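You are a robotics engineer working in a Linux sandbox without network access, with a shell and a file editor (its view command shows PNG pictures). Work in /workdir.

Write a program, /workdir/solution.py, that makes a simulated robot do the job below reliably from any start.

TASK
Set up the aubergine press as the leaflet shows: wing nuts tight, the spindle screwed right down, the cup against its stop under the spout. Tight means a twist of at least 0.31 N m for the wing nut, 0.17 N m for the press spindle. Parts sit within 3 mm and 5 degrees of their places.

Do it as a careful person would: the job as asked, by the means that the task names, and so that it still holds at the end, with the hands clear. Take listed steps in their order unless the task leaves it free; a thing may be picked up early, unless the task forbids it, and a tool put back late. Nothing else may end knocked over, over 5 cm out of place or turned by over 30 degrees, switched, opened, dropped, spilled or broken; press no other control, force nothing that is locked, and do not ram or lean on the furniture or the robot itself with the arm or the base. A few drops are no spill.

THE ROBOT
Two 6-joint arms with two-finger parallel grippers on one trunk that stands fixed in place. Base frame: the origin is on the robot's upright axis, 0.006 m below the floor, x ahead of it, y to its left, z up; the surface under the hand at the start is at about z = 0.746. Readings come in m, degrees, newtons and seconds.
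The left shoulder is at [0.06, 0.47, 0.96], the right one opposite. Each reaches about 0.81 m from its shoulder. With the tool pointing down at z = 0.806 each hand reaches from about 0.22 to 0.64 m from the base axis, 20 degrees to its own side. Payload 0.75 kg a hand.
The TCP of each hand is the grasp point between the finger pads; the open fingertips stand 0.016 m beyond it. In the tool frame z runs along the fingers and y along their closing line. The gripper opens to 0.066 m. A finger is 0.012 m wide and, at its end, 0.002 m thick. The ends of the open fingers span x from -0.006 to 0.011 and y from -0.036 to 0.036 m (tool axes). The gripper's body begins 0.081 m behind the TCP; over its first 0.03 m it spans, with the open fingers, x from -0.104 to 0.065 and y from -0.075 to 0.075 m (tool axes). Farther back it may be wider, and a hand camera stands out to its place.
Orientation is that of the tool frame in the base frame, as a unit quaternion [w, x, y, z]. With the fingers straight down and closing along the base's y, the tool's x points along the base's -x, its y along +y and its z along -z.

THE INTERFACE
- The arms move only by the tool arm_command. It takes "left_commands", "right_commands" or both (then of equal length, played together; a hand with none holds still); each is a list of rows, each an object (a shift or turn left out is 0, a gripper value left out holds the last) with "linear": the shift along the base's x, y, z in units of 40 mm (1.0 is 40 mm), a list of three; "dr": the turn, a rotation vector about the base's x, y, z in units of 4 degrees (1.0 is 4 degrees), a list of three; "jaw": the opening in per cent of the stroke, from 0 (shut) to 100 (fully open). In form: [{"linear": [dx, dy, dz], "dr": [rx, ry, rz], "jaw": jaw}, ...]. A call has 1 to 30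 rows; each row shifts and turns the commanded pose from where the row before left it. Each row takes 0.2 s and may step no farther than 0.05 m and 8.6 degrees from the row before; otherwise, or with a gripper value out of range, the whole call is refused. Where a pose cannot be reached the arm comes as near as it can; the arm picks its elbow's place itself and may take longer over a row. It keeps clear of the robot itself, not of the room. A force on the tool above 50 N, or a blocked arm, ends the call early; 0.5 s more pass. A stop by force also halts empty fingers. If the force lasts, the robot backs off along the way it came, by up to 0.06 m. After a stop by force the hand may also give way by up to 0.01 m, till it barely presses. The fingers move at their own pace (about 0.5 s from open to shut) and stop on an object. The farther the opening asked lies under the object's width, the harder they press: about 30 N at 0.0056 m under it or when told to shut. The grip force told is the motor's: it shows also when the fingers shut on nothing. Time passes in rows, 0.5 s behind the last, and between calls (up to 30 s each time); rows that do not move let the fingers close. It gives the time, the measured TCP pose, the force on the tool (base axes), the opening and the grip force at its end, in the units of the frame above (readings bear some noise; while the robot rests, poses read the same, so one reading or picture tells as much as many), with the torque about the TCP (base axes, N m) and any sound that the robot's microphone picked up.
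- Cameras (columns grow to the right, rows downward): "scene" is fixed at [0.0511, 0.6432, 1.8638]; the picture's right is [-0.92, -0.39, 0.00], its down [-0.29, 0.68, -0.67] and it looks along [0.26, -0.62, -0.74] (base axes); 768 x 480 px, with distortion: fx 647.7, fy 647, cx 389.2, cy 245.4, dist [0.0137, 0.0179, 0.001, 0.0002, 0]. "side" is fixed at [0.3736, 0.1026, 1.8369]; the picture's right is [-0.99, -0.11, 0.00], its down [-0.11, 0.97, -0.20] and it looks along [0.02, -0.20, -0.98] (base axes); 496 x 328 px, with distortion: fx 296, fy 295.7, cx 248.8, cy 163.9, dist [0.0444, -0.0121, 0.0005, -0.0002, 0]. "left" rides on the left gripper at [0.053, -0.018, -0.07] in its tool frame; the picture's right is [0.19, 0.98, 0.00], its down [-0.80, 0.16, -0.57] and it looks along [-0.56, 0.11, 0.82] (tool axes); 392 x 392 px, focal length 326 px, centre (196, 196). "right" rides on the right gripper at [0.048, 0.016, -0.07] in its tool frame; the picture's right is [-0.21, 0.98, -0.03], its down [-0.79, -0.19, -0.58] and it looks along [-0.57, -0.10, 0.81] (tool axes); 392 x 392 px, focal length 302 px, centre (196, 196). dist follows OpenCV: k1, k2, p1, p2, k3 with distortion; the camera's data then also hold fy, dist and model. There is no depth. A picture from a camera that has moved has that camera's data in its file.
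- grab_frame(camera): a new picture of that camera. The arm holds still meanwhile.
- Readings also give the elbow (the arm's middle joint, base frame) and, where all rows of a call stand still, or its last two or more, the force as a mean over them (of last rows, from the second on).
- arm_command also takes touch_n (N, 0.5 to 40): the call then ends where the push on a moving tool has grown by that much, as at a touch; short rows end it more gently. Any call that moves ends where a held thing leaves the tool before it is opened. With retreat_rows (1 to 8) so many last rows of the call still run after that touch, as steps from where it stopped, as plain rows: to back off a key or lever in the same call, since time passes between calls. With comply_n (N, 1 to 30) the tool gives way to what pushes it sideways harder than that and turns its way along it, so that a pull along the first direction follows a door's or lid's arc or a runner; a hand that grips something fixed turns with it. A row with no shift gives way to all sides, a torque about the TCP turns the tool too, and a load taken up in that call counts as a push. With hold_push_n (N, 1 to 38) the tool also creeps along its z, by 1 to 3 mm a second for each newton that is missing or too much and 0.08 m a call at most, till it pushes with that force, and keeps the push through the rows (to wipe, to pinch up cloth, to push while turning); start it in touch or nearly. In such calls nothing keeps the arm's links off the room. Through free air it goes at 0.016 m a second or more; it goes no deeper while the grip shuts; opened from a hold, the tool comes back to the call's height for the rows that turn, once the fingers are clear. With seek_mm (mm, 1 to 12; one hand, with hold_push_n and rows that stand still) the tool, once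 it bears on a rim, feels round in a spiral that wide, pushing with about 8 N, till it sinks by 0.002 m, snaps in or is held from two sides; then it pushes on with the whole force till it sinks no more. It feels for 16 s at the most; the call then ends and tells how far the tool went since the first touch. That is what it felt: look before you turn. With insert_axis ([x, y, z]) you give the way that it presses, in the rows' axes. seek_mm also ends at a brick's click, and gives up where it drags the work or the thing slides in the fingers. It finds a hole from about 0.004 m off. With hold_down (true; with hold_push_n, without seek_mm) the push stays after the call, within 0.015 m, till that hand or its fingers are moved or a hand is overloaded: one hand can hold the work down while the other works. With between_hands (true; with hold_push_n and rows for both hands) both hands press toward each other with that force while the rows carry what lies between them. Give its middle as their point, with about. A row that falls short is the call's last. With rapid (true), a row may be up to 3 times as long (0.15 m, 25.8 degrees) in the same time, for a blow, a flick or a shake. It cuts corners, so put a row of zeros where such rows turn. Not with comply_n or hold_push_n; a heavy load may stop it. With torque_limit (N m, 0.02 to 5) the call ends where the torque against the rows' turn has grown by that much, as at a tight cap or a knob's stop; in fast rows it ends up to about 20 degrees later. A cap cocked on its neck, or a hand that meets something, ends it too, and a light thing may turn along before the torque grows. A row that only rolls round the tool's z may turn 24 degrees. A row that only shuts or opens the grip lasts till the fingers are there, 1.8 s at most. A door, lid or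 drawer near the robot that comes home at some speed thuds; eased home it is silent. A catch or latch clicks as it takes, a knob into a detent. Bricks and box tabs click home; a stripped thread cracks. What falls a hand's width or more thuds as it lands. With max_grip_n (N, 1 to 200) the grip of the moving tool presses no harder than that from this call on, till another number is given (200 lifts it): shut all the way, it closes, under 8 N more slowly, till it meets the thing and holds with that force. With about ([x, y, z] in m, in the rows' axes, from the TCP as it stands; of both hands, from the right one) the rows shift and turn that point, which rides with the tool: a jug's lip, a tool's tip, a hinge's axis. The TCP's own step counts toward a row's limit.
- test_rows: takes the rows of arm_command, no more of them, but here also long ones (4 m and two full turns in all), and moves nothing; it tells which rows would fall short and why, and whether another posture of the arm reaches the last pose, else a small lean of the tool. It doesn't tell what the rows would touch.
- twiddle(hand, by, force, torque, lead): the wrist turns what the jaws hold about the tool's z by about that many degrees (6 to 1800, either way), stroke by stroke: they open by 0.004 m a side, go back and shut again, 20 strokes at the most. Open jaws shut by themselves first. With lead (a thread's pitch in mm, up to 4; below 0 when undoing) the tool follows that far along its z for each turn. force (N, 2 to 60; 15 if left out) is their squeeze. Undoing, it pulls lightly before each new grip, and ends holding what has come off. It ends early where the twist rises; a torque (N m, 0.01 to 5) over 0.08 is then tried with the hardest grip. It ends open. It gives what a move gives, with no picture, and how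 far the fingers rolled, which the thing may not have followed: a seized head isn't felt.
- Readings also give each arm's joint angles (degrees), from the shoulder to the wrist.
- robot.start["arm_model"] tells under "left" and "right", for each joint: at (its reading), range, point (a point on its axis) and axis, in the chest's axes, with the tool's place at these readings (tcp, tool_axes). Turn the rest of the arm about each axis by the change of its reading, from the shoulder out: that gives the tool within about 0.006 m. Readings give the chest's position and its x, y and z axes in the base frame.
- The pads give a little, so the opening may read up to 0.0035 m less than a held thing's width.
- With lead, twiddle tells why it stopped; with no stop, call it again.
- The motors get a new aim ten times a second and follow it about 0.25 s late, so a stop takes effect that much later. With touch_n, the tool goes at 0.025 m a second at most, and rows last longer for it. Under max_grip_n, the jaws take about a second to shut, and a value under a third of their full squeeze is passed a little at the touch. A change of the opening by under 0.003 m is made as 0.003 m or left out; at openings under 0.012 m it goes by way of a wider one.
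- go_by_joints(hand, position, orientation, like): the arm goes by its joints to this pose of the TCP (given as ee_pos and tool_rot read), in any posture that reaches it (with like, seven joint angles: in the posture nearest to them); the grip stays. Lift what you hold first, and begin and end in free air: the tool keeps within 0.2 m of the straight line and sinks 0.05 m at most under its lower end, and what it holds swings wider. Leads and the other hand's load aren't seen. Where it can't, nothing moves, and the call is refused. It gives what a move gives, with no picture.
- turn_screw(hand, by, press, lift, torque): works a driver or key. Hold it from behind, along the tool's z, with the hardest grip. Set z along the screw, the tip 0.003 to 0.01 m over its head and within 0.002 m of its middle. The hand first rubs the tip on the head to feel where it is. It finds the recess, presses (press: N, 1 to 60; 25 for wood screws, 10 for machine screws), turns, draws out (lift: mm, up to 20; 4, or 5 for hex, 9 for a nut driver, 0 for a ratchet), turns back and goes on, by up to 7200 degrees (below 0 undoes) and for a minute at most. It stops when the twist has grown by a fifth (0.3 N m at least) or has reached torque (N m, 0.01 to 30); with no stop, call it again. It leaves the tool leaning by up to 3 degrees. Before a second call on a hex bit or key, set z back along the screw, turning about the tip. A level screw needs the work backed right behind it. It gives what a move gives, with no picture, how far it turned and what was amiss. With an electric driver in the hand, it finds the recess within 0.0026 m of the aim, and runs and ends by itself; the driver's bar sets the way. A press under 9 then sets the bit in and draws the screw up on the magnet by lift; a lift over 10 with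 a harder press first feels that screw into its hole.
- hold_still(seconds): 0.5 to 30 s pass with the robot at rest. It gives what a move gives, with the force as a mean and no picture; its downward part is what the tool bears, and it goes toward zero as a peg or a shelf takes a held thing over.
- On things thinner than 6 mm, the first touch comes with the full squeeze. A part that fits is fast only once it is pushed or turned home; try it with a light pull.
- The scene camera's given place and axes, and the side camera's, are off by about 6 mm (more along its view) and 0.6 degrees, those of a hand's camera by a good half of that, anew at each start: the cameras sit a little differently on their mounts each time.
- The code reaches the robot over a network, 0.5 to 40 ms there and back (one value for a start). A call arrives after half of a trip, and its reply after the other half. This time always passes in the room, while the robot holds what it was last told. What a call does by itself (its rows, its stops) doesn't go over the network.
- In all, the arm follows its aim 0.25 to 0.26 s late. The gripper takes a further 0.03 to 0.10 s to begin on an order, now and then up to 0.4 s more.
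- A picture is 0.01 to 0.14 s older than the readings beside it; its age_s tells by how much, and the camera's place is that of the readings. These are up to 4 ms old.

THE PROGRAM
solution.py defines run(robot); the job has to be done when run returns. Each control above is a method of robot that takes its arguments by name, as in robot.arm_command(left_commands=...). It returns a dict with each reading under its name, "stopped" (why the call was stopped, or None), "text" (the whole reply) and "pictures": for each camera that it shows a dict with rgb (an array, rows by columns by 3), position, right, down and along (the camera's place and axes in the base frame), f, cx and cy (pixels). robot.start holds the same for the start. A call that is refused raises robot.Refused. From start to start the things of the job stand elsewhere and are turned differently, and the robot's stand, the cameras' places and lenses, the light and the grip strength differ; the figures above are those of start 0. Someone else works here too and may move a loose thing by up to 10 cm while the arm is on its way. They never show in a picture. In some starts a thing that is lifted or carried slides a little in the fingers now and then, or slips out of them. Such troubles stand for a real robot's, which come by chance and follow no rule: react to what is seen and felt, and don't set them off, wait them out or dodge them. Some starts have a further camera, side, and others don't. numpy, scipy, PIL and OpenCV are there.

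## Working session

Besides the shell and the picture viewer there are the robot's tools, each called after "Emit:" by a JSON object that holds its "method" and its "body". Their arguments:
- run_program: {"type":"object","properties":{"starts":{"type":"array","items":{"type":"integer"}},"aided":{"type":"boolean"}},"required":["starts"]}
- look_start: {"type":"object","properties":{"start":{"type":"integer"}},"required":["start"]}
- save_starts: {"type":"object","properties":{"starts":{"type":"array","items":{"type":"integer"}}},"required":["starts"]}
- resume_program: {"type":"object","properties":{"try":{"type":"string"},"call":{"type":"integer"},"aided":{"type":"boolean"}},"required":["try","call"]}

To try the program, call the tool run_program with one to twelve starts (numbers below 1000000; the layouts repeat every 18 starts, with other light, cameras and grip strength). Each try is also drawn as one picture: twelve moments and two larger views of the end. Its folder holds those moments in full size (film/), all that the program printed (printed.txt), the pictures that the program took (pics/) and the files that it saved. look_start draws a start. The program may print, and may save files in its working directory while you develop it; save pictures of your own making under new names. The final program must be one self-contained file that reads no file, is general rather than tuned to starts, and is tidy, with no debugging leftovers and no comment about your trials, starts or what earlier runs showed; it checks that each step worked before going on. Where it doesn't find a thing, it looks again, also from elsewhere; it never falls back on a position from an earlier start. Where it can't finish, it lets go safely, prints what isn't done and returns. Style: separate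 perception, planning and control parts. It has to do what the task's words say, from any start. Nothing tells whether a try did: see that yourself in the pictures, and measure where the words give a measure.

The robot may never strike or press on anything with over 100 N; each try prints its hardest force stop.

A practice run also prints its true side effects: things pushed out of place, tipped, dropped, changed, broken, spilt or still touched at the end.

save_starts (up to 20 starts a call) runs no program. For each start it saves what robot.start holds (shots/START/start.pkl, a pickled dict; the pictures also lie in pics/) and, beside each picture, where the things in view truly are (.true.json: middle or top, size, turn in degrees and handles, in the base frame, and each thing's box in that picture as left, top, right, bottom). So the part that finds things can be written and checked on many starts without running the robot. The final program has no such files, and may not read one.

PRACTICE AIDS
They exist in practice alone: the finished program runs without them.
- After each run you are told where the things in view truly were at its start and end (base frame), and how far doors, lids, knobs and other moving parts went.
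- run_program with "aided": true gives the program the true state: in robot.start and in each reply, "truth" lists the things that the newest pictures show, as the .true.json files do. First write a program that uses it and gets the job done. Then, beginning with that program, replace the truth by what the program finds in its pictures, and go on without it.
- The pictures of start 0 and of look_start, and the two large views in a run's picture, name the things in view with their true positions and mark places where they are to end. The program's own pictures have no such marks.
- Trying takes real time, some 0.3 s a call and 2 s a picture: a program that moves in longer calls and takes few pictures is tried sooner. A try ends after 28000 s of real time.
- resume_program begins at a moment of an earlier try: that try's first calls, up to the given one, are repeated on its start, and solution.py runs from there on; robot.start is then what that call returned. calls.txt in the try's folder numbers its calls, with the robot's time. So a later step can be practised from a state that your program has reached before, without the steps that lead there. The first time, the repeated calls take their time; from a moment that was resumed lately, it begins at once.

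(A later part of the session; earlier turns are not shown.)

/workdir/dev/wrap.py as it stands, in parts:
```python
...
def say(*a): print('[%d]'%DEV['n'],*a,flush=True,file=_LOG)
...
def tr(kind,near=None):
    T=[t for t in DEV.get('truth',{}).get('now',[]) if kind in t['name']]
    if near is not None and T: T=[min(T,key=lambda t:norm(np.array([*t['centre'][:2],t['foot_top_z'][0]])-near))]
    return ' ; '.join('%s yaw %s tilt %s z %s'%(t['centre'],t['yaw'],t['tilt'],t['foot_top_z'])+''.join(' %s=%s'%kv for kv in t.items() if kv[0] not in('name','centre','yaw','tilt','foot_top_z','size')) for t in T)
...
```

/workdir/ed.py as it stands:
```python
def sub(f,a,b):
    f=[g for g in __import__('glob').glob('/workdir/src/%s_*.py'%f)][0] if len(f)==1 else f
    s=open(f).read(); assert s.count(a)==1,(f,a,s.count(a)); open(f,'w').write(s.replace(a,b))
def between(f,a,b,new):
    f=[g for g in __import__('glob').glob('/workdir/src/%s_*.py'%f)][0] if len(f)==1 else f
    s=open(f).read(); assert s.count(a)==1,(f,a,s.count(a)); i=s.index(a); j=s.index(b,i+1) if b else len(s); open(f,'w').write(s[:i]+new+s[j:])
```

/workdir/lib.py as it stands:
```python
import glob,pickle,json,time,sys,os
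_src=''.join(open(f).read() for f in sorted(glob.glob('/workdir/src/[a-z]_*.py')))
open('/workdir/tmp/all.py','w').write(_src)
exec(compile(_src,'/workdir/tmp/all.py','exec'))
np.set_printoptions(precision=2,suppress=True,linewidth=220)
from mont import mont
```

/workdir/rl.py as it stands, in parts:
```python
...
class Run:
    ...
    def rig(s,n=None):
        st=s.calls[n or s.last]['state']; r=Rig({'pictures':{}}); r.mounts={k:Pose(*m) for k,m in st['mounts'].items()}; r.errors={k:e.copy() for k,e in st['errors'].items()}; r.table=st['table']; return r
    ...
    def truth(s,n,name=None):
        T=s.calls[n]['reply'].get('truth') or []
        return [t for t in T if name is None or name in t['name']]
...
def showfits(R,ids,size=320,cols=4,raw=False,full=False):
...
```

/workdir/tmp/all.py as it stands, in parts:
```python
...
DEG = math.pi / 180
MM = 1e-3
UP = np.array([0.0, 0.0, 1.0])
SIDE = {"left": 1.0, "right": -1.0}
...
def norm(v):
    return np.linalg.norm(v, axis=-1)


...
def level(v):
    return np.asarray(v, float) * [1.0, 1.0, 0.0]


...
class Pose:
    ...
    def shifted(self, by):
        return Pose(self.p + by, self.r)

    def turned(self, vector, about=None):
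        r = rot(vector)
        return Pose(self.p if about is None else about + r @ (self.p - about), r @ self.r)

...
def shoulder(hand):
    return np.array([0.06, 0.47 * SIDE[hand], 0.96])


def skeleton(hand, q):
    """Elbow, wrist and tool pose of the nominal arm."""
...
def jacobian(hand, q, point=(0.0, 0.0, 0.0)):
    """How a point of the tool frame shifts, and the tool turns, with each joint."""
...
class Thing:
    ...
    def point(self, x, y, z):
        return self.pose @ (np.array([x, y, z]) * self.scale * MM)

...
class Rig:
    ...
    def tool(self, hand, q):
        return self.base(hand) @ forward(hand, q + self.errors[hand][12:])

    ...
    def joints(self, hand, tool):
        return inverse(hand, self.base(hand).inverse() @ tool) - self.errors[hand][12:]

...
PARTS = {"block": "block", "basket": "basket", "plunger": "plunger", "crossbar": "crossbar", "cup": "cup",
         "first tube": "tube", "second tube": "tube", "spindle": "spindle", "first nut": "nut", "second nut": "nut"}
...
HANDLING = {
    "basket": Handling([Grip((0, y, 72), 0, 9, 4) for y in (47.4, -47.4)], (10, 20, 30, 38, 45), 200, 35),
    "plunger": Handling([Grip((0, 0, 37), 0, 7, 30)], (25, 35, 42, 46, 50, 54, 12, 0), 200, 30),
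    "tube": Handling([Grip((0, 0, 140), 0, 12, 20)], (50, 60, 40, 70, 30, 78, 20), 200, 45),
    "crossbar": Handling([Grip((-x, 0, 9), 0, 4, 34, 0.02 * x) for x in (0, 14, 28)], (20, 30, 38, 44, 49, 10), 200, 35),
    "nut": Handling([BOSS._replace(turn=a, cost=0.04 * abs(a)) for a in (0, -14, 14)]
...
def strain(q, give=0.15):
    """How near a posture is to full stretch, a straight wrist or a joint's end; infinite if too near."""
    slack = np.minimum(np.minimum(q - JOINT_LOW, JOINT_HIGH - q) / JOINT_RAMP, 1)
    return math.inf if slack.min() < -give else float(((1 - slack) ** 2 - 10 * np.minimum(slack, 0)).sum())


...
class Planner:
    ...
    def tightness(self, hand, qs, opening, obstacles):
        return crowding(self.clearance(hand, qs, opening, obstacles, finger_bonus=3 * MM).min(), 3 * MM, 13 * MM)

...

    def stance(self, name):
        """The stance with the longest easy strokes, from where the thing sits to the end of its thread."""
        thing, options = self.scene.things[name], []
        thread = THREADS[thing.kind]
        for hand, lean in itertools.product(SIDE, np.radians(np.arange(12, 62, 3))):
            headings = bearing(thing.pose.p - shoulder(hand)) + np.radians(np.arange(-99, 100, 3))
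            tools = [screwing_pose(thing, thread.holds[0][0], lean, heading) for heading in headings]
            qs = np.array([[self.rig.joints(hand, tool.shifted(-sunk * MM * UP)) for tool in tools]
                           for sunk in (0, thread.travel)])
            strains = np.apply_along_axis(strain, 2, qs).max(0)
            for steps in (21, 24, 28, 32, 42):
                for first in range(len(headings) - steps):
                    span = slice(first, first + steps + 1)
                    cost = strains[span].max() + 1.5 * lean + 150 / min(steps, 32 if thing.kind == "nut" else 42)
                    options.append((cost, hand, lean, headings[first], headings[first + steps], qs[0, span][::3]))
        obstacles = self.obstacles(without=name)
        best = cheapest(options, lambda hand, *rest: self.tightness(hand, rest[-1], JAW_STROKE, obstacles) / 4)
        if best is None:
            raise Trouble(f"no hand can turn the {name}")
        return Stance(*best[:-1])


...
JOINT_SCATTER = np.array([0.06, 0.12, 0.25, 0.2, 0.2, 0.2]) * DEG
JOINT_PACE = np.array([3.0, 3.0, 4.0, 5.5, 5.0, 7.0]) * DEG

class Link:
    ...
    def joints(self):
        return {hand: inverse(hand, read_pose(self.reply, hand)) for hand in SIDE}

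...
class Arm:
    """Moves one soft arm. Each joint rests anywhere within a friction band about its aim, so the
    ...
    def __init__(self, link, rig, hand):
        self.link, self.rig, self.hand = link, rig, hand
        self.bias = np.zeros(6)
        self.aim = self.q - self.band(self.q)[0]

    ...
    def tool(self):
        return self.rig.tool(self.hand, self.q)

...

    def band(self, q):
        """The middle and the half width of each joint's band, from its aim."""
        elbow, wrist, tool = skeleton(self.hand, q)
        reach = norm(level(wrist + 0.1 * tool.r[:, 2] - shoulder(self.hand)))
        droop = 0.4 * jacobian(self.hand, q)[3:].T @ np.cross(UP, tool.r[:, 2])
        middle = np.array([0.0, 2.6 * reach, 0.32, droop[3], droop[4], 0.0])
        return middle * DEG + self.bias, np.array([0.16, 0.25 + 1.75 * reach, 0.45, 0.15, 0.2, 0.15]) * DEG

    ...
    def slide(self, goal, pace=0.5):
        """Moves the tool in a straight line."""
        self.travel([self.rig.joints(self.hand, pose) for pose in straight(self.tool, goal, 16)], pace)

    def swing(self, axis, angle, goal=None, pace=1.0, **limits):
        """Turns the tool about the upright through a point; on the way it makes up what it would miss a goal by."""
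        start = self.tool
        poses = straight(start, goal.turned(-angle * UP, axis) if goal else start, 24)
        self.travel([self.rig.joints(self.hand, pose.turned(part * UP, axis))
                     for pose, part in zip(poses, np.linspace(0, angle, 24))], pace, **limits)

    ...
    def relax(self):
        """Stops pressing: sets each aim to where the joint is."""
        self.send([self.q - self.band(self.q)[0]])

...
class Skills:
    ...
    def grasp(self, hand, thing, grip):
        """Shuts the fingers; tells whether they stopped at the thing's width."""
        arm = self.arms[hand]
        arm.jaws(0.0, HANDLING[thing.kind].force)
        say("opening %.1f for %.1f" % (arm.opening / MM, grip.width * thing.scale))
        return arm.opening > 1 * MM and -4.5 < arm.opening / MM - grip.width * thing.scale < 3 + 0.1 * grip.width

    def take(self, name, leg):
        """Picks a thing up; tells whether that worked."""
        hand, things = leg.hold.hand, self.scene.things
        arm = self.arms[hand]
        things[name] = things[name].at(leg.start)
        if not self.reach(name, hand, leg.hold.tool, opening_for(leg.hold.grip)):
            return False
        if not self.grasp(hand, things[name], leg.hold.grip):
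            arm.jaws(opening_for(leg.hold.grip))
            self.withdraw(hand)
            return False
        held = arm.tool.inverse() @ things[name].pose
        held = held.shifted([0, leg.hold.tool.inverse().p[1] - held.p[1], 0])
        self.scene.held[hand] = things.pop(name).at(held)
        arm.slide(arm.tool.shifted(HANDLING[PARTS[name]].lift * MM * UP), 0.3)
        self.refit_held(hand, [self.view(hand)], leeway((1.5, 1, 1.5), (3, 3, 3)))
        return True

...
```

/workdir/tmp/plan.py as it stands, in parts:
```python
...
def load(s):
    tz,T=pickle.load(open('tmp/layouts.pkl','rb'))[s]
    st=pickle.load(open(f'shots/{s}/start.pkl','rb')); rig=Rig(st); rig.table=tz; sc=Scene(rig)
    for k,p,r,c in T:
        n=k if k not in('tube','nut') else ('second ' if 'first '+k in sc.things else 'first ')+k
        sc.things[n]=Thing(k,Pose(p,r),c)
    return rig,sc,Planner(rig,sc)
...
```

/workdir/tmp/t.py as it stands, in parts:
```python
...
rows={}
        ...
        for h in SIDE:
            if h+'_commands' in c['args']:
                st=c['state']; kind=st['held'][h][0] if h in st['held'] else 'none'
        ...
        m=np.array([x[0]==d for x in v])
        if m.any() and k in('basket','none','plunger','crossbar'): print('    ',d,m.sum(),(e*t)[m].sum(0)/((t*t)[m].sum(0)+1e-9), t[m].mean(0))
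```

```bash
cd /workdir && for s in 0 2 3 5 13 15; do echo "== $s"; grep -v "fit#" runs/013_start$s/say.txt | sed -n '13,200p' | grep "^\[" | cut -c1-150 | sed 's/Grip(point=//; s/, pad.*//; s/yaw [-0-9]* //' | grep -v "opening\|Traceback\|====="; done
```

```text
== 0
[59] LEG basket right 0.20  lean 30 (0, 47.4, 72), turn=0
[93] left 0.5 [0.534, -0.168, 0.861] yaw -156.0 tilt 1 z [0.819, 0.903]
[104] CHECK basket [-1.03  0.64  0.42] tilt 0.6 [0.532, -0.17, 0.86] yaw -156.0 tilt 0 z [0.819, 0.9]
[104] LEG plunger right 0.43  lean 42 (0, 0, 37), turn=0
[144] left 0.1 [0.533, -0.169, 0.895] yaw -137.0 tilt 0 z [0.872, 0.918]
[155] CHECK plunger [ 0.74  0.43 -0.66] tilt 0.1 [0.533, -0.169, 0.895] yaw -137.0 tilt 0 z [0.872, 0.918]
[155] deal [0.73 0.74]
[155] LEG first tube right 0.49  lean 40 (0, 0, 140), turn=0
[191] left -0.7 [0.551, -0.08, 0.841] yaw 71.0 tilt 0 z [0.763, 0.92] ; [0.516, -0.437, 0.858] yaw 5.0 tilt 0 z [0.779, 0.937]
[202] CHECK first tube [-0.78 -0.23 -0.48] tilt 0.3 [0.551, -0.08, 0.841] yaw 71.0 tilt 0 z [0.763, 0.92]
[202] LEG second tube right 0.24  lean 50 (0, 0, 140), turn=0
[234] left 0.2 [0.551, -0.08, 0.841] yaw 71.0 tilt 0 z [0.763, 0.92] ; [0.516, -0.258, 0.841] yaw 22.0 tilt 0 z [0.763, 0.92]
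[245] CHECK second tube [ 0.68  0.49 -0.15] tilt 0.1 [0.516, -0.258, 0.841] yaw 21.0 tilt 0 z [0.763, 0.92]
[245] LEG crossbar right 0.41  lean 20 (0, 0, 9), turn=0
[284] left 2.7 [0.533, -0.168, 0.93] yaw 79.0 tilt 1 z [0.92, 0.939]
[295] CHECK crossbar [0.11 0.62 0.03] tilt 0.3 [0.533, -0.169, 0.929] yaw 79.0 tilt 0 z [0.92, 0.939]
[295] deal [9.29 9.35]
[295] LEG first nut left 5.63 relay lean 46 (0, 0, 14.5), turn=98
[335] left 0.3 [0.497, 0.165, 0.758] yaw -104.0 tilt 0 z [0.746, 0.769] ; [0.291, -0.06, 0.758] yaw 140.0 tilt 0 z [0.746, 0.77]
[335] real time 919 s, cpu 89 s
== 2
[60] LEG basket left 0.46  lean 38 (0, -47.4, 72), turn=0
[97] left 1.3 [0.58, 0.018, 0.856] yaw -175.0 tilt 1 z [0.814, 0.898]
[109] CHECK basket [-0.15 -0.3   1.  ] tilt 0.2 [0.578, 0.018, 0.855] yaw -174.0 tilt 0 z [0.815, 0.895]
[109] LEG plunger left 0.38  lean 42 (0, 0, 37), turn=0
[153] left -0.3 [0.578, 0.017, 0.89] yaw -132.0 tilt 0 z [0.867, 0.913]
[165] CHECK plunger [ 1.13 -1.23 -0.7 ] tilt 0.4 [0.578, 0.017, 0.89] yaw -132.0 tilt 0 z [0.867, 0.913]
[165] deal [2.41 2.4 ]
[165] LEG first tube right 0.30 relay lean 50 (0, 0, 140), turn=0
[196] left 0.9 [0.591, -0.214, 0.853] yaw 52.0 tilt 0 z [0.774, 0.932] ; [0.29, 0.04, 0.821] yaw -57.0 tilt 0 z [0.742, 0.899]
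[201] LEG first tube left 0.20  lean 50 (0, 0, 140), turn=0
[243] left -0.2 [0.591, -0.214, 0.853] yaw 52.0 tilt 0 z [0.774, 0.932] ; [0.576, 0.109, 0.837] yaw -33.0 tilt 0 z [0.758, 0.915]
[254] CHECK first tube [ 0.87 -0.57 -0.01] tilt 0.1 [0.576, 0.109, 0.837] yaw -33.0 tilt 0 z [0.758, 0.915]
[254] LEG second tube right 0.38  lean 60 (0, 0, 140), turn=0
[290] left 0.1 [0.582, -0.073, 0.837] yaw 62.0 tilt 0 z [0.758, 0.915] ; [0.576, 0.109, 0.837] yaw -33.0 tilt 0 z [0.758, 0.915]
[302] CHECK second tube [ 0.47  0.81 -0.07] tilt 0.1 [0.582, -0.072, 0.837] yaw 62.0 tilt 0 z [0.758, 0.915]
[302] LEG crossbar right 0.71 relay lean 10 (0, 0, 9), turn=0
[338] left 0.2 [0.309, -0.06, 0.751] yaw -120.0 tilt 0 z [0.742, 0.76]
[343] LEG crossbar left 4.88  lean 49 (-28, 0, 9), turn=0
[388] left 1.2 [0.578, 0.017, 0.926] yaw -88.0 tilt 1 z [0.915, 0.936]
[399] CHECK crossbar [-0.89 -0.31 -0.09] tilt 0.3 [0.578, 0.017, 0.924] yaw -88.0 tilt 0 z [0.915, 0.934]
[399] deal [2.73 2.65]
[399] LEG first nut left 0.53  lean 34 (0, 0, 8.5), turn=0
[437] left -0.6 [0.575, 0.109, 0.949] yaw -56.0 tilt 0 z [0.937, 0.96] ; [0.528, 0.385, 0.753] yaw -51.0 tilt 0 z [0.742, 0.765]
[437] real time 1132 s, cpu 84 s
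== 3
[59] LEG basket right 0.30  lean 38 (0, 47.4, 72), turn=0
[96] left 0.5 [0.556, -0.08, 0.847] yaw -156.0 tilt 1 z [0.805, 0.888]
[107] CHECK basket [-0.16  0.91  0.7 ] tilt 0.1 [0.555, -0.08, 0.846] yaw -156.0 tilt 0 z [0.805, 0.886]
[107] LEG plunger left 1.30  lean 54 (0, 0, 37), turn=0
[140] left 1.0 [0.557, -0.084, 0.882] yaw -147.0 tilt 1 z [0.858, 0.905]
[151] CHECK plunger [-0.8   0.34  0.03] tilt 0.3 [0.554, -0.08, 0.881] yaw -147.0 tilt 0 z [0.858, 0.904]
[151] deal [2.42 2.46]
[151] LEG first tube right 2.19  lean 78 (0, 0, 140), turn=0
[194] left -0.5 [0.541, -0.276, 0.844] yaw 108.0 tilt 0 z [0.765, 0.922] ; [0.567, 0.01, 0.828] yaw 24.0 tilt 0 z [0.749, 0.906]
[205] CHECK first tube [ 0.98  0.33 -0.08] tilt 0.1 [0.567, 0.01, 0.828] yaw 24.0 tilt 0 z [0.749, 0.906]
[205] LEG second tube right 0.23  lean 50 (0, 0, 140), turn=0
[242] left -0.8 [0.544, -0.17, 0.828] yaw 40.0 tilt 0 z [0.749, 0.906] ; [0.567, 0.01, 0.828] yaw 24.0 tilt 0 z [0.749, 0.906]
[255] CHECK second tube [ 0.98  1.09 -0.09] tilt 0.1 [0.544, -0.17, 0.828] yaw 40.0 tilt 0 z [0.749, 0.906]
[255] LEG crossbar right 0.59  lean 38 (0, 0, 9), turn=0
[301] left -0.3 [0.556, -0.081, 0.915] yaw -97.0 tilt 0 z [0.906, 0.924]
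[312] CHECK crossbar [0.86 0.28 0.04] tilt 0.0 [0.556, -0.08, 0.915] yaw -97.0 tilt 0 z [0.906, 0.924]
[312] deal [3.02 2.88]
[312] LEG first nut left 0.80  lean 46 (0, 0, 8.5), turn=0
[346] left 0.0 [0.59, 0.233, 0.744] yaw -103.0 tilt 0 z [0.733, 0.756] ; [0.567, 0.009, 0.94] yaw 142.0 tilt 0 z [0.929, 0.952]
[346] real time 949 s, cpu 83 s
== 5
[59] LEG basket left 0.55  lean 45 (0, -47.4, 72), turn=0
[99] left 2.1 [0.552, -0.037, 0.862] yaw -131.0 tilt 1 z [0.82, 0.903]
[110] CHECK basket [-0.33 -1.59  0.64] tilt 0.2 [0.551, -0.036, 0.86] yaw -129.0 tilt 0 z [0.82, 0.9]
[110] LEG plunger left 0.41  lean 46 (0, 0, 37), turn=0
[149] left 0.4 [0.552, -0.038, 0.895] yaw -46.0 tilt 0 z [0.872, 0.918]
[160] CHECK plunger [ 1.17 -2.16 -0.53] tilt 0.3 [0.552, -0.038, 0.895] yaw -46.0 tilt 0 z [0.872, 0.918]
[160] deal [2.27 2.29]
[160] LEG first tube right 0.28 relay lean 40 (0, 0, 140), turn=0
[198] left 0.9 [0.572, -0.28, 0.858] yaw -155.0 tilt 0 z [0.779, 0.937] ; [0.288, 0.041, 0.826] yaw 76.0 tilt 1 z [0.747, 0.905]
[203] LEG first tube left 0.33  lean 50 (0, 0, 140), turn=0
[245] left -0.8 [0.572, -0.28, 0.858] yaw -155.0 tilt 0 z [0.779, 0.937] ; [0.559, 0.055, 0.842] yaw 93.0 tilt 0 z [0.763, 0.92]
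[257] CHECK first tube [-0.06 -0.66  0.15] tilt 0.1 [0.558, 0.055, 0.842] yaw 93.0 tilt 0 z [0.763, 0.92]
[257] LEG second tube right 0.14  lean 50 (0, 0, 140), turn=0
[294] left 0.2 [0.545, -0.126, 0.842] yaw -137.0 tilt 0 z [0.763, 0.92] ; [0.558, 0.055, 0.842] yaw 93.0 tilt 0 z [0.763, 0.92]
[305] CHECK second tube [-0.57 -0.11 -0.5 ] tilt 0.3 [0.545, -0.126, 0.842] yaw -137.0 tilt 0 z [0.763, 0.92]
[305] LEG crossbar right 1.25  lean 49 (-14, 0, 9), turn=0
[350] left -0.0 [0.552, -0.035, 0.93] yaw -94.0 tilt 0 z [0.92, 0.939]
[361] CHECK crossbar [0.37 0.1  0.17] tilt 0.2 [0.551, -0.035, 0.929] yaw -94.0 tilt 0 z [0.92, 0.939]
[361] deal [2.52 2.52]
[361] LEG first nut left 0.54  lean 40 (0, 0, 8.5), turn=0
[397] left -0.1 [0.558, 0.055, 0.954] yaw -44.0 tilt 0 z [0.943, 0.966] ; [0.527, 0.32, 0.758] yaw -106.0 tilt 0 z [0.747, 0.77]
[397] real time 1092 s, cpu 77 s
== 13
[59] LEG basket left 0.52  lean 38 (0, -47.4, 72), turn=0
[94] left 1.1 [0.553, -0.032, 0.858] yaw -178.0 tilt 1 z [0.819, 0.897]
[106] CHECK basket [ 1.47 -0.6   0.74] tilt 0.2 [0.552, -0.032, 0.857] yaw -178.0 tilt 0 z [0.819, 0.896]
[106] LEG plunger left 0.43  lean 42 (0, 0, 37), turn=0
[142] left 0.8 [0.553, -0.033, 0.891] yaw -175.0 tilt 0 z [0.869, 0.913]
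[153] CHECK plunger [ 1.47 -1.62 -0.4 ] tilt 0.2 [0.553, -0.033, 0.891] yaw -174.0 tilt 0 z [0.869, 0.913]
[153] deal [2.38 2.38]
[153] LEG first tube right 0.29 relay lean 50 (0, 0, 140), turn=0
[182] left 0.9 [0.295, 0.041, 0.824] yaw -169.0 tilt 1 z [0.749, 0.9] ; [0.567, -0.302, 0.855] yaw 74.0 tilt 0 z [0.78, 0.931]
[187] LEG first tube left 0.40  lean 60 (0, 0, 140), turn=0
[224] left -0.8 [0.559, 0.055, 0.84] yaw -174.0 tilt 0 z [0.764, 0.915] ; [0.567, -0.302, 0.855] yaw 74.0 tilt 0 z [0.78, 0.931]
[237] CHECK first tube [ 0.93 -0.52  0.57] tilt 0.1 [0.559, 0.055, 0.84] yaw -174.0 tilt 0 z [0.764, 0.915]
[237] LEG second tube right 0.17  lean 50 (0, 0, 140), turn=0
[270] left 1.4 [0.559, 0.055, 0.84] yaw -174.0 tilt 0 z [0.764, 0.915] ; [0.544, -0.118, 0.84] yaw 99.0 tilt 0 z [0.764, 0.915]
[281] CHECK second tube [ 0.68  0.34 -0.16] tilt 0.1 [0.544, -0.118, 0.84] yaw 99.0 tilt 0 z [0.764, 0.915]
[281] LEG crossbar right 0.85  lean 49 (0, 0, 9), turn=0
[323] left -0.1 [0.551, -0.031, 0.924] yaw 85.0 tilt 1 z [0.915, 0.933]
[334] CHECK crossbar [ 1.13  0.16 -0.11] tilt 0.1 [0.551, -0.031, 0.924] yaw 85.0 tilt 0 z [0.915, 0.933]
[334] deal [2.46 2.49]
[334] LEG first nut left 0.50  lean 34 (0, 0, 8.5), turn=0
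[374] left -2.0 [0.436, 0.278, 0.76] yaw -97.0 tilt 0 z [0.749, 0.771] ; [0.558, 0.056, 0.947] yaw -36.0 tilt 0 z [0.936, 0.958]
[374] real time 1032 s, cpu 79 s
== 15
[59] LEG basket right 0.16  lean 30 (0, 47.4, 72), turn=0
[91] left 0.6 [0.565, -0.077, 0.844] yaw -104.0 tilt 0 z [0.805, 0.883]
[103] CHECK basket [-0.32  1.07  0.24] tilt 0.5 [0.566, -0.076, 0.844] yaw -104.0 tilt 0 z [0.805, 0.882]
[103] LEG plunger left 1.88  lean 54 (0, 0, 37), turn=0
[143] left -0.2 [0.566, -0.077, 0.877] yaw -103.0 tilt 0 z [0.855, 0.899]
[154] CHECK plunger [ 0.59 -0.18 -0.68] tilt 0.6 [0.566, -0.077, 0.877] yaw -104.0 tilt 0 z [0.855, 0.899]
[154] deal [2.63 2.66]
[154] LEG first tube right 0.33 relay lean 50 (0, 0, 140), turn=0
[192] left 0.5 [0.29, 0.041, 0.811] yaw -67.0 tilt 1 z [0.735, 0.886] ; [0.607, -0.326, 0.842] yaw -108.0 tilt 0 z [0.766, 0.917]
[197] LEG first tube left 0.59  lean 60 (0, 0, 140), turn=0
[237] left -0.3 [0.576, 0.009, 0.826] yaw -86.0 tilt 0 z [0.751, 0.902] ; [0.607, -0.326, 0.842] yaw -108.0 tilt 0 z [0.766, 0.917]
[248] CHECK first tube [ 0.22 -1.5  -0.22] tilt 0.3 [0.576, 0.009, 0.826] yaw -86.0 tilt 0 z [0.751, 0.902]
[248] LEG second tube right 0.19  lean 50 (0, 0, 140), turn=0
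[285] left 0.0 [0.576, 0.009, 0.826] yaw -86.0 tilt 0 z [0.751, 0.902] ; [0.555, -0.163, 0.826] yaw -25.0 tilt 0 z [0.751, 0.902]
[297] CHECK second tube [ 0.57  0.8  -0.02] tilt 0.0 [0.555, -0.163, 0.826] yaw -25.0 tilt 0 z [0.751, 0.902]
[297] LEG crossbar right 1.72  lean 44 (0, 0, 9), turn=0
[330] left -0.0 [0.566, -0.077, 0.91] yaw -97.0 tilt 0 z [0.902, 0.919]
[341] CHECK crossbar [ 1.35 -0.44 -0.32] tilt 0.0 [0.566, -0.077, 0.91] yaw -97.0 tilt 0 z [0.902, 0.919]
[341] deal [2.53 3.27]
[341] LEG first nut left 0.78  lean 46 (0, 0, 8.5), turn=0
[374] left -1.2 [0.453, 0.208, 0.746] yaw -70.0 tilt 0 z [0.735, 0.757] ; [0.575, 0.01, 0.934] yaw -18.0 tilt 0 z [0.923, 0.945]
[374] real time 1046 s, cpu 80 s
```

```bash
cd /workdir && python3 - <<'E'
from ed import *
sub('tmp/t.py',"if h+'_commands' in c['args']:","if h+'_commands' in c['args'] and len(c['args'][h+'_commands'])<30:")
sub('tmp/t.py',"if m.any() and k in('basket','none','plunger','crossbar')","if m.any() and k in('basket',)")
E
python3 tmp/t.py; cat >> tmp/t.py <<'E'
for x in rows['basket']:
    if x[0] in (2,5,10): print(x[0],x[1],x[2],x[3],x[4][1])
E
python3 tmp/t.py | tail -32
```

```text
none 937 slope deg/m [ 0.   -0.28  0.11  1.02 -0.42  0.  ] rms [0.2  1.06 0.55 0.33 0.34 0.41]
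basket 72 slope deg/m [ 0.    2.51  0.23  0.82  1.7  14.18] rms [0.13 1.53 0.34 0.26 0.31 0.46]
     0 6 [0.   1.39 0.45 5.59 0.61 6.87] [0.   0.55 0.37 0.05 0.09 0.02]
     2 8 [ 0.    2.35  1.03 14.66 -0.23 -1.12] [0.   0.69 0.43 0.01 0.13 0.03]
     3 8 [ 0.    1.79 -0.06  1.52  1.96  3.44] [0.   0.62 0.38 0.09 0.07 0.03]
     5 16 [  0.     4.57  -0.18 -10.45   2.94  33.61] [0.   0.7  0.44 0.02 0.14 0.03]
     7 6 [ 0.   -0.57  1.26 -3.51  1.84  9.6 ] [0.   0.55 0.33 0.01 0.05 0.01]
     10 10 [ 0.    2.66 -0.3  -2.16  0.85 11.17] [0.   0.7  0.43 0.05 0.13 0.03]
     13 10 [  0.     1.51   0.12 -36.86   2.07   5.81] [ 0.    0.7   0.44 -0.    0.14  0.03]
     15 8 [ 0.    2.05  0.85  1.42  1.46 13.23] [0.   0.63 0.39 0.04 0.1  0.02]
plunger 50 slope deg/m [   0.      0.83   -0.36   -1.27    1.86 -261.28] rms [0.13 1.14 0.49 0.39 0.41 0.5 ]
tube 130 slope deg/m [ 0.    0.04  0.04  1.1   0.65 -9.06] rms [0.14 1.06 0.5  0.34 0.35 0.43]
crossbar 64 slope deg/m [ 0.    2.24  0.54  2.45  0.7  -3.8 ] rms [0.11 1.16 0.62 0.28 0.37 0.43]
nut 28 slope deg/m [   0.     -0.26   -0.32   -0.21    0.86 -179.68] rms [0.17 0.87 0.38 0.43 0.36 0.54]
2 85 [-0.05  1.94  0.35  0.12  0.25 -0.21] [-0.    0.69  0.43  0.02  0.13  0.03] 1.3246631710798067
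2 86 [-0.03  2.23  0.25  0.02  0.22  0.24] [-0.    0.69  0.43  0.02  0.13  0.03] 1.3248703139731495
2 87 [-0.02  2.03  0.55 -0.05 -0.17  0.17] [-0.    0.69  0.43  0.02  0.13  0.03] 1.323261518132181
2 88 [-0.07  2.11  0.14  0.2   0.36 -0.07] [-0.    0.69  0.43  0.02  0.13  0.03] 1.3242377364871483
2 89 [-0.07  2.05  0.47  0.47 -0.23  0.19] [-0.    0.69  0.43  0.01  0.13  0.03] 1.3238603585587392
2 90 [-0.09  2.1   0.31  0.68 -0.06 -0.32] [-0.    0.69  0.43  0.01  0.13  0.03] 1.3237942890833987
5 72 [-0.15 -0.31  0.03 -0.06  0.26  0.9 ] [-0.    0.7   0.44  0.01  0.14  0.03] 1.3357239009048518
5 80 [-0.12 -0.03  0.41  0.08 -0.04  0.47] [-0.    0.7   0.44  0.02  0.14  0.03] 1.3441285874028623
5 81 [ 0.06  2.45 -0.11 -0.21  0.15  1.27] [-0.    0.7   0.44  0.02  0.14  0.03] 1.344174918967058
5 82 [ 0.05  2.65 -0.08 -0.26  0.59  1.33] [-0.    0.7   0.44  0.02  0.14  0.03] 1.3442380923692232
5 83 [-0.01  2.89  0.06 -0.14  0.57  1.  ] [-0.    0.7   0.44  0.02  0.14  0.03] 1.3440505997977912
5 84 [ 0.04  3.19 -0.13 -0.22  0.03  0.76] [-0.    0.71  0.44  0.02  0.14  0.03] 1.3461924253620967
5 85 [ 0.01  3.49 -0.24 -0.12 -0.08  0.78] [-0.    0.71  0.44  0.02  0.14  0.03] 1.3458879101237227
5 86 [ 0.06  3.66 -0.22 -0.11  0.53  0.75] [-0.    0.7   0.44  0.02  0.14  0.03] 1.3453573868866409
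5 87 [ 0.06  3.86  0.03 -0.38  0.69  0.93] [-0.    0.7   0.44  0.02  0.14  0.03] 1.3435120311131208
5 88 [ 0.03  4.2  -0.15 -0.36  0.72  0.94] [-0.    0.7   0.44  0.02  0.14  0.03] 1.3452036145874748
5 89 [ 0.04  4.23 -0.04 -0.3   0.33  1.4 ] [-0.    0.7   0.44  0.02  0.14  0.03] 1.3451618798729
5 90 [-0.01  4.25 -0.23 -0.    0.72  0.85] [-0.    0.7   0.44  0.02  0.14  0.03] 1.3449894219879341
5 91 [ 0.07  4.28 -0.22 -0.37  0.55  1.41] [-0.    0.7   0.44  0.02  0.14  0.03] 1.34518275471498
5 92 [ 0.04  4.24 -0.17 -0.22  0.52  1.31] [-0.    0.7   0.44  0.02  0.14  0.03] 1.34518275471498
5 93 [ 0.04  4.24 -0.16 -0.22  0.51  1.36] [-0.    0.7   0.44  0.02  0.14  0.03] 1.34518275471498
5 94 [ 0.    4.17 -0.02 -0.34  0.55  1.06] [-0.    0.7   0.44  0.02  0.14  0.03] 1.3444950568223133
10 73 [ 0.17 -1.01 -0.41 -0.22  0.38  0.41] [-0.    0.7   0.42  0.06  0.12  0.03] 1.362611348229262
10 81 [ 0.25  2.22 -0.38 -0.33  0.13  0.81] [-0.    0.7   0.43  0.05  0.13  0.03] 1.3583765518969901
10 82 [ 0.04  2.03 -0.05 -0.15  0.09  0.34] [-0.    0.7   0.43  0.05  0.13  0.03] 1.3585108811709563
10 83 [ 0.21  2.26 -0.12 -0.09  0.28  0.32] [-0.    0.7   0.43  0.05  0.13  0.03] 1.3584770167989728
10 84 [ 0.04  2.11 -0.11 -0.05  0.04  0.43] [-0.    0.7   0.43  0.05  0.14  0.03] 1.3599321239677153
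10 85 [-0.01  2.04 -0.03  0.12  0.09 -0.08] [-0.    0.7   0.43  0.05  0.13  0.03] 1.3596799901748855
10 86 [ 0.06  2.15  0.   -0.12 -0.02  0.15] [-0.    0.7   0.43  0.05  0.13  0.03] 1.3596259517025042
10 87 [-0.    2.19 -0.01  0.13 -0.01  0.19] [-0.    0.7   0.43  0.05  0.13  0.03] 1.3595913837782172
10 88 [ 0.02  2.26 -0.02 -0.02  0.01  0.18] [-0.    0.7   0.43  0.05  0.13  0.03] 1.3595913837782172
10 89 [ 0.08  2.34 -0.15 -0.32  0.16  0.52] [-0.    0.7   0.43  0.05  0.13  0.03] 1.3597948932967185
```

```bash
cd /workdir && cat > tmp/t.py <<'E'
from rl import *
np.set_printoptions(precision=2,suppress=True,linewidth=220)
for d in (0,2,3,4,5,7,9,10,13,15):
    R=Run('013_start%d'%d); rows={}
    for n in sorted(R.calls):
        c=R.calls[n]; r=c['reply']
        if n<60 or c['name']!='arm_command' or not('slide' in c['where'] or 'settle' in c['where']): continue
        for h in SIDE:
            if h+'_commands' in c['args'] and len(c['args'][h+'_commands'])<30:
                st=c['state']; kind=st['held'][h][0] if h in st['held'] else 'none'
                if kind in('tube','nut'): kind='none'
                q=R.q(n,h); q0=R.q(n-1,h); aim=st['arms'][h]['aim']
                a=Arm.__new__(Arm); a.hand=h; a.bias=np.zeros(6)
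                mid,half=a.band(q); s=np.sign(q-q0)[1]
                if abs(q-q0)[1]>0.08*DEG: rows.setdefault((h,kind,s),[]).append(((q-aim-mid+s*half)/DEG)[1])
    print(d,' | '.join('%s %s %s n%d %.1f±%.1f'%(k[0][0],k[1][:4],'dn' if k[2]>0 else 'up',len(v),np.median(v),np.std(v)) for k,v in sorted(rows.items())))
E
python3 tmp/t.py; grep -n "anchor" src/*.py
```

```text
0 l none up n2 0.5±0.1 | l none dn n7 0.3±0.6 | r bask up n1 0.7±0.0 | r bask dn n1 0.4±0.0 | r cros up n4 0.8±0.0 | r none up n14 0.1±0.7 | r none dn n17 0.2±0.1 | r plun up n2 0.5±0.3 | r plun dn n3 0.3±0.6
2 l bask up n5 0.7±0.2 | l cros up n6 0.6±0.6 | l cros dn n2 3.5±0.1 | l none up n11 0.1±0.2 | l none dn n24 0.1±0.2 | l plun up n2 0.4±0.0 | r cros up n2 0.7±0.0 | r cros dn n2 0.3±0.0 | r none up n10 0.0±0.1 | r none dn n10 0.1±0.1
3 l none up n4 0.3±0.3 | l none dn n7 0.2±0.1 | l plun up n3 0.7±0.0 | r bask up n2 0.7±0.1 | r bask dn n1 0.5±0.0 | r cros up n6 0.6±0.2 | r cros dn n1 0.1±0.0 | r none up n12 0.2±0.3 | r none dn n21 0.0±0.4
4 r bask up n1 2.8±0.0 | r none dn n2 0.2±0.1
5 l bask up n2 1.9±0.6 | l bask dn n1 1.3±0.0 | l none up n9 0.5±0.2 | l none dn n21 0.3±0.2 | l plun up n3 0.8±0.1 | r cros up n6 1.0±0.3 | r cros dn n2 1.8±1.3 | r none up n10 0.2±0.2 | r none dn n15 0.0±0.1
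7 l bask up n1 0.4±0.0 | l bask dn n1 0.2±0.0 | l none up n9 -0.1±0.5 | l none dn n11 -0.0±0.2 | l plun up n2 0.1±0.1 | l plun dn n1 1.2±0.0 | r bask up n1 0.9±0.0 | r bask dn n1 0.4±0.0 | r none up n9 0.3±0.2 | r none dn n13 0.1±0.1
9 l bask up n1 2.3±0.0 | l none dn n2 0.4±0.1
10 l bask up n3 0.8±0.0 | l none up n9 0.4±0.2 | l none dn n14 0.1±0.4 | l plun up n2 0.5±0.1 | r none up n7 0.2±0.1 | r none dn n8 0.0±0.1
13 l bask up n2 0.6±0.1 | l none up n10 -0.1±0.5 | l none dn n17 0.1±0.1 | l plun up n1 0.1±0.0 | l plun dn n1 0.1±0.0 | r cros up n3 0.9±0.1 | r cros dn n1 0.9±0.0 | r none up n9 0.3±0.2 | r none dn n8 0.2±0.1
15 l none up n11 0.3±0.4 | l none dn n10 0.4±0.1 | l plun up n5 -0.0±0.8 | l plun dn n3 0.4±0.2 | r bask up n3 0.8±0.1 | r bask dn n1 0.5±0.0 | r cros up n1 0.8±0.0 | r none up n10 0.3±0.2 | r none dn n18 0.2±0.4
src/g_control.py:73:    def anchor(self):
src/g_control.py:99:                self.anchor()
src/h_job.py:58:            arm.anchor()
```

```bash
cd /workdir && cat > tmp/t2.py <<'E'
from rl import *
import sys
np.set_printoptions(precision=1,suppress=True,linewidth=220)
def dump(d,h,a,b,kind):
    R=Run(d)
    for n in range(a,b+1):
        if n not in R.calls: continue
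        c=R.calls[n]; r=c['reply']
        if h+'_commands' not in c['args'] and c['args'].get('hand')!=h: continue
        T=[t for t in R.truth(n,kind)]
        s='%d %s'%(n,c['where'][-22:])
        p=R.rig().tool(h,R.q(n,h)).p
        s+=' '+str(p/MM)+' q'+str(R.q(n,h)/DEG)+' q-aim'+str((R.q(n,h)-c['state']['arms'][h]['aim'])/DEG)+' F'+str(np.round(r[h+'_force']))+' op %.1f'%(r[h+'_opening']/MM)+' r%d'%len(c['args'].get(h+'_commands',[]))
        if T:
            t=min(T,key=lambda t:norm(np.array(t['centre'])-p)); s+=' %s t%s z%s'%(t['centre'][:2],t['tilt'],t['foot_top_z'][0])
        print(s)
if __name__=='__main__': dump(sys.argv[1],sys.argv[2],int(sys.argv[3]),int(sys.argv[4]),sys.argv[5])
E
python3 tmp/t2.py 013_start5 left 67 100 basket;  python3 tmp/t2.py 013_start10 left 67 84 basket
```

```text
67 ch>slide>travel>follow [474.  139.9 828. ] q[ 51.8  32.9 101.9 -71.9  34.7 107.6] q-aim[ 0.1  0.4 -0.5  0.9  0.4 -0.8] F[ 1. -3.  5.] op 24.2 r10 [0.474, 0.186] t0 z0.747
68 >bring>take>grasp>jaws [474.5 140.3 827.9] q[ 51.7  32.9 101.9 -72.   34.6 108.1] q-aim[ 0.   0.4 -0.4  0.8  0.3 -0.3] F[ 2. -4.  7.] op 3.8 r2 [0.474, 0.186] t0 z0.747
69 ke>slide>travel>follow [471.6 142.  849.3] q[ 51.6  29.9 101.4 -64.9  36.3 100.5] q-aim[-0.   3.7  0.8  1.  -0.5  0.3] F[  1.  -2. -16.] op 3.5 r10 [0.474, 0.187] t3 z0.764
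71 ert>move>travel>follow [ 480.1  -16.6 1084.6] q[ 46.5  32.8  48.   13.4  57.1 -20.1] q-aim[ -0.3 -13.5  -7.3  -6.1  21.9   9.6] F[-22.  20. -17.] op 3.5 r30 [0.519, -0.003] t3 z0.997
72 ert>move>travel>follow [510.8 -50.1 906.4] q[ 46.6  47.6  55.7  19.4  35.7 -28.8] q-aim[-0.2  1.3  0.3 -0.1  0.5  0.9] F[ 4. -3.  1.] op 3.5 r10 [0.55, -0.037] t3 z0.819
80 rt>slide>travel>follow [511.2 -50.3 903.8] q[ 47.7  49.6  50.5  11.2  41.1 -21.3] q-aim[-0.1  1.6  0.7  0.   0.2  0.5] F[-20.  23.  -7.] op 3.5 r11 [0.55, -0.034] t1 z0.82
81 ng>insert>settle>nudge [510.9 -50.5 904.3] q[ 47.7  49.6  50.4  11.   41.3 -21.2] q-aim[ 0.1  4.1  0.2 -0.3  0.4  1.3] F[ 16. -17.  -8.] op 3.5 r2 [0.55, -0.034] t1 z0.82
82 ng>insert>settle>nudge [510.9 -50.4 904.3] q[ 47.8  49.6  50.4  10.8  41.3 -21. ] q-aim[ 0.1  4.3  0.2 -0.3  0.8  1.3] F[  6.  -8. -10.] op 3.5 r2 [0.55, -0.034] t1 z0.82
83 ng>insert>settle>nudge [511.3 -50.  904.2] q[ 47.7  49.5  50.5  10.8  41.2 -21.4] q-aim[-0.   4.5  0.4 -0.2  0.8  1. ] F[ 10. -11. -11.] op 3.5 r2 [0.551, -0.034] t1 z0.82
84 ng>insert>settle>nudge [513.2 -51.6 907. ] q[ 47.8  49.5  50.4  10.7  40.5 -21.3] q-aim[ 0.   4.8  0.2 -0.3  0.3  0.8] F[ 24. -25.  -9.] op 3.5 r2 [0.553, -0.036] t1 z0.822
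85 ng>insert>settle>nudge [512.7 -51.2 906.6] q[ 47.8  49.6  50.2  10.7  41.  -21.2] q-aim[ 0.   5.1  0.1 -0.2  0.2  0.8] F[ 20. -22. -11.] op 3.5 r2 [0.552, -0.035] t1 z0.822
86 ng>insert>settle>nudge [511.5 -51.1 905.9] q[ 47.8  49.6  50.1  10.7  41.4 -21.2] q-aim[ 0.1  5.3  0.1 -0.2  0.8  0.7] F[  9.  -9. -14.] op 3.5 r2 [0.551, -0.035] t1 z0.821
87 ng>insert>settle>nudge [510.3 -49.8 904.9] q[ 47.8  49.5  50.3  10.5  41.8 -21.7] q-aim[ 0.1  5.5  0.4 -0.4  0.9  0.9] F[ 18. -19. -14.] op 3.5 r2 [0.55, -0.034] t1 z0.821
88 ng>insert>settle>nudge [512.1 -50.6 905.9] q[ 47.8  49.6  50.2  10.4  41.2 -20.9] q-aim[ 0.   5.8  0.2 -0.4  1.   0.9] F[ 20. -22. -13.] op 3.5 r2 [0.552, -0.034] t1 z0.822
89 ng>insert>settle>nudge [511.6 -51.1 906. ] q[ 47.8  49.5  50.3  10.7  41.2 -21. ] q-aim[ 0.   5.9  0.3 -0.3  0.6  1.4] F[ 19. -22. -14.] op 3.5 r2 [0.551, -0.035] t1 z0.821
90 ng>insert>settle>nudge [511.3 -50.9 906.2] q[ 47.8  49.6  50.1  10.9  41.5 -21.9] q-aim[-0.   5.9  0.1 -0.1  1.   0.8] F[  9. -10. -16.] op 3.5 r2 [0.551, -0.035] t1 z0.822
91 ng>insert>settle>nudge [511.3 -51.  906.2] q[ 47.8  49.6  50.   10.7  41.5 -21.7] q-aim[ 0.1  5.9  0.1 -0.4  0.8  1.4] F[ 22. -25. -13.] op 3.5 r2 [0.551, -0.035] t1 z0.822
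92 ng>insert>settle>nudge [511.3 -51.  906.3] q[ 47.8  49.6  50.   10.7  41.6 -21.7] q-aim[ 0.   5.9  0.2 -0.3  0.8  1.3] F[ 22. -26. -13.] op 3.5 r2 [0.551, -0.035] t1 z0.822
93 ng>insert>settle>nudge [511.3 -51.  906.3] q[ 47.8  49.6  50.   10.7  41.6 -21.7] q-aim[ 0.   5.9  0.2 -0.3  0.8  1.4] F[ 22. -26. -14.] op 3.5 r2 [0.551, -0.035] t1 z0.822
94 ng>insert>settle>nudge [511.4 -50.2 906. ] q[ 47.8  49.5  50.2  10.6  41.6 -22. ] q-aim[ 0.   5.8  0.3 -0.4  0.8  1.1] F[  4.  -5. -18.] op 3.5 r2 [0.551, -0.034] t1 z0.822
95 ing>insert>lower>nudge [512.9 -52.4 907.8] q[ 47.7  49.6  50.1  11.2  40.7 -22. ] q-aim[-0.   1.9  0.2 -0.1  1.2  0.4] F[-19.  20.  -5.] op 3.5 r2 [0.552, -0.037] t2 z0.823
96 ing>insert>lower>nudge [513.9 -51.2 905.2] q[ 47.5  49.9  50.   11.7  40.9 -22.4] q-aim[0.  1.8 0.  0.1 1.  0.7] F[-17.  17.  -4.] op 3.5 r2 [0.553, -0.036] t2 z0.82
97 ing>insert>lower>nudge [512.4 -51.5 903.9] q[ 47.5  49.9  50.1  12.2  41.  -23.2] q-aim[ 0.   1.6  0.4 -0.3  0.9  1. ] F[-22.  24.  -6.] op 3.5 r2 [0.552, -0.036] t1 z0.819
98 ing>insert>lower>nudge [513.3 -52.2 904.8] q[ 47.5  49.9  50.2  12.1  40.6 -22.9] q-aim[ 0.3  1.5  0.3 -0.4  0.9  1.3] F[-3.  2.  2.] op 3.6 r2 [0.552, -0.037] t2 z0.82
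99 ing>insert>lower>nudge [513.3 -52.5 904.7] q[ 47.4  49.9  50.2  12.7  40.4 -23.2] q-aim[0.2 1.1 0.2 0.2 0.6 0.7] F[ 3. -3.  4.] op 3.5 r2 [0.552, -0.037] t1 z0.82
100 ble>bring>let_go>relax [513.2 -52.7 905. ] q[ 47.4  49.9  50.1  12.9  40.6 -23.1] q-aim[-0.   3.7  0.1 -0.1  0.9  1.2] F[ 10. -12.  -6.] op 3.5 r2 [0.552, -0.037] t1 z0.82
67 ch>slide>travel>follow [450.1 150.7 815.3] q[ 52.4  31.6 108.  -77.1  35.6 117.3] q-aim[ 0.   0.2 -0.2  0.4  0.4 -0.2] F[-0. -2.  6.] op 23.9 r10 [0.449, 0.197] t0 z0.737
68 ake>reach>settle>nudge [448.5 151.4 811.9] q[ 52.5  31.9 108.1 -77.   35.5 117.6] q-aim[-0.2  0.1  0.5 -0.2 -0.2  0.6] F[-3.  7.  4.] op 23.9 r2 [0.449, 0.197] t0 z0.737
69 >bring>take>grasp>jaws [448.5 151.3 811.8] q[ 52.5  31.9 108.1 -76.9  35.6 117.3] q-aim[-0.1  0.1  0.4 -0.2 -0.2  0.4] F[-5.  6.  6.] op 3.4 r2 [0.445, 0.196] t1 z0.737
70 ke>slide>travel>follow [447.8 151.4 841.1] q[ 52.5  27.8 107.6 -69.9  37.1 109.1] q-aim[ 0.1  3.   0.6  0.2 -0.2  0.5] F[  0.   1. -11.] op 3.4 r11 [0.444, 0.197] t2 z0.766
72 ert>move>travel>follow [ 529.1  -16.7 1019.9] q[47.3 42.6 41.3 -4.5 56.7 10.2] q-aim[ 0.3 -9.8 -4.3  0.8 15.4 -1.3] F[ 4. -5.  6.] op 3.4 r30 [0.551, 0.019] t5 z0.94
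73 ert>move>travel>follow [548.3 -36.3 896.1] q[47.2 53.  45.6 -5.5 41.9 11.9] q-aim[ 0.2  0.6 -0.1 -0.2  0.6  0.4] F[ 4. -4.  4.] op 3.4 r8 [0.57, -0.001] t5 z0.816
81 rt>slide>travel>follow [550.8 -36.8 885.7] q[46.5 51.9 51.2 -3.1 33.7  7.1] q-aim[ 0.2  3.9 -0.1 -0.3  0.4  0.8] F[ 24. -26.  -5.] op 3.4 r11 [0.576, -0.004] t1 z0.81
82 ng>insert>settle>nudge [550.6 -37.  885.7] q[46.6 51.9 51.1 -3.2 33.9  6.3] q-aim[ 0.   3.7  0.3 -0.1  0.4  0.3] F[  8. -10.  -8.] op 3.4 r2 [0.576, -0.005] t1 z0.81
83 ng>insert>settle>nudge [550.8 -36.5 885.8] q[46.5 51.9 51.  -3.2 34.1  6.9] q-aim[ 0.2  3.9  0.2 -0.1  0.6  0.3] F[ 1. -2. -8.] op 3.4 r2 [0.576, -0.004] t1 z0.81
84 ng>insert>settle>nudge [551.8 -38.1 890.3] q[46.6 51.7 50.9 -3.2 33.6  6.5] q-aim[ 0.   3.8  0.2 -0.   0.3  0.4] F[ 21. -23.  -5.] op 3.4 r2 [0.578, -0.006] t1 z0.815
```

```bash
cd /workdir && python3 - <<'E'
from ed import *
sub('g','''JOINT_PACE =''','''JOINT_GIVE = np.array([0.0, 0.43, 0.15, 0.7, 0.7, 0.0]) * DEG  # for each N m
JOINT_PACE =''')
sub('g','''        self.bias = np.zeros(6)
''','''        self.bias, self.load = np.zeros(6), 0.0
''')
between('g','    def band(self, q):','    def anchor','''    def give(self, q):
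        """How far each joint gives to a newton of load."""
        return -JOINT_GIVE * jacobian(self.hand, q)[2]

    def band(self, q):
        """The middle and the half width of each joint's band, from its aim."""
        elbow, wrist, tool = skeleton(self.hand, q)
        reach = norm(level(wrist + 0.1 * tool.r[:, 2] - shoulder(self.hand)))
        droop = 0.4 * jacobian(self.hand, q)[3:].T @ np.cross(UP, tool.r[:, 2])
        middle = np.radians([0.0, 2.9 * reach, 0.32, droop[3], droop[4], 0.0])
        half = np.radians([0.16, 0.25 + 1.8 * reach, 0.45, 0.15, 0.2, 0.15])
        sag = self.load * self.give(q)
        return middle + sag + self.bias, half + 0.4 * abs(sag)

''')
sub('g','''    def swing(self''','''    def lift(self, height):
        """Raises a new load, and learns its weight from how far the shoulder lags."""
        goal = self.tool.shifted(height * UP)
        for _ in range(4):
            self.slide(goal, 0.3)
            lag = self.q[1] - self.rig.joints(self.hand, goal)[1]
            self.load = float(np.clip(self.load + lag / (1.4 * self.give(self.q)[1]), 0, 11))
            if goal.p[2] - self.tool.p[2] < 6 * MM:
                break

    def swing(self''')
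sub('h','''        arm.slide(arm.tool.shifted(HANDLING[PARTS[name]].lift * MM * UP), 0.3)
''','''        arm.lift(HANDLING[PARTS[name]].lift * MM)
        say("load %.1f" % arm.load, tr(PARTS[name], arm.tool.p))
''')
sub('h','''        arm = self.arms[hand]
        arm.relax()
        held, width''','''        arm = self.arms[hand]
        arm.load = 0.0
        arm.relax()
        held, width''')
sub('f','''    def stance(self, name):''','''    def room_to_turn(self, hand, axis):
        """How far, up to a quarter turn, the tool can swing clockwise about the upright through this point."""
        (q, opening), room = self.arms[hand], 20 * DEG
        tool, obstacles = self.rig.tool(hand, q), self.obstacles(hand)
        while room < 89 * DEG:
            q = self.rig.joints(hand, tool.turned(-(room + 5 * DEG) * UP, axis))
            if strain(q) + self.tightness(hand, [q], opening + 21 * MM, obstacles) == math.inf:
                break
            room += 5 * DEG
        return room

    def stance(self, name):''')
E
sed -n '/LEG second tube/,/Traceback/p' runs/013_start7/say.txt | cut -c1-200 | head -30
```

```text
[275] LEG second tube right 0.20  lean 50 Grip(point=(0, 0, 140), turn=0, pad=12, width=20, cost=0.0)
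[279]   fit#102 tube  [279] q0.82 n102 d [ 0.49  0.24 -0.24] [-0.27 -0.1  -0.  ]
[281]   fit#103 tube  [279, 281] q0.83 n147 d [ 0.29 -0.06  0.41] [-0.03 -0.02 -0.  ]
[288] opening 16.3 for 18.2
[290]   fit#104 tube right [290] q0.58 n20 d [-0.68  0.55  1.07] [-0.32 -0.13  0.16]
[300]   fit#105 press  [293, 295, 298] q0.75 n284 d [-0.75 -0.2  -0.24] [-0.    0.   -0.02]
[300]   fit#106 tube right [293, 295, 298] q0.75 n137 d [ 0.77  0.81 -0.88] [ 0.49  0.21 -0.73]
[319] left 0.1 [0.533, -0.177, 0.83] yaw 156.0 tilt 0 z [0.758, 0.902] ; [0.566, -0.014, 0.83] yaw 27.0 tilt 0 z [0.758, 0.902]
[330]   fit#107 press  [326, 328, 330] q0.76 n1093 d [0.82 0.1  0.15] [-0.   -0.   -0.11]
[330]   fit#108 tube  [326, 328, 330] q0.75 n239 d [-1.6  -0.46  0.27] [0.81 0.09 0.  ]
[330]   fit#109 tube  [326, 328, 330] q0.75 n239 d [-1.62 -0.48  0.28] [0.82 0.1  0.  ]
[338]   fit#110 tube  [332, 334, 336, 337, 338] q0.40 n190 d [-2.09 -2.47 -0.05] [-0.03  0.06 -0.  ]
[338]   fit#111 tube  [332, 334, 336, 337, 338] q0.00 n0 d [0. 0. 0.] [0. 0. 0.]
[338]   fit#112 tube  [332, 334, 336, 337, 338] q0.26 n255 d [-3.07 -0.14 -0.15] [0.27 0.62 0.  ]
[338]   fit#113 tube  [332, 334, 336, 337, 338] q0.40 n152 d [ 4.2  -5.72  0.01] [0.38 0.28 0.  ]
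[338]   fit#114 tube  [332, 334, 336, 337, 338] q0.30 n203 d [-0.66 -2.39 -0.05] [ 0.08 -0.64  0.  ]
[338]   fit#115 tube  [332, 334, 336, 337, 338] q0.31 n281 d [-1.78  1.14 -0.28] [-0.22 -0.33 -0.  ]
[338]   fit#116 tube  [332, 334, 336, 337, 338] q0.46 n273 d [ 6.07 -3.23  0.35] [ 0.   -1.02  0.  ]
[338]   fit#117 tube  [332, 334, 336, 337, 338] q0.31 n82 d [ 0.88 -0.41  0.01] [ 0.13 -0.07  0.  ]
[394] Traceback (most recent call last):
```

```bash
cd /workdir && python3 - <<'E'
from rl import *
R=Run('013_start7'); showfits(R,[108],size=392,cols=3,full=True)
E
```

```text
(no output)
```

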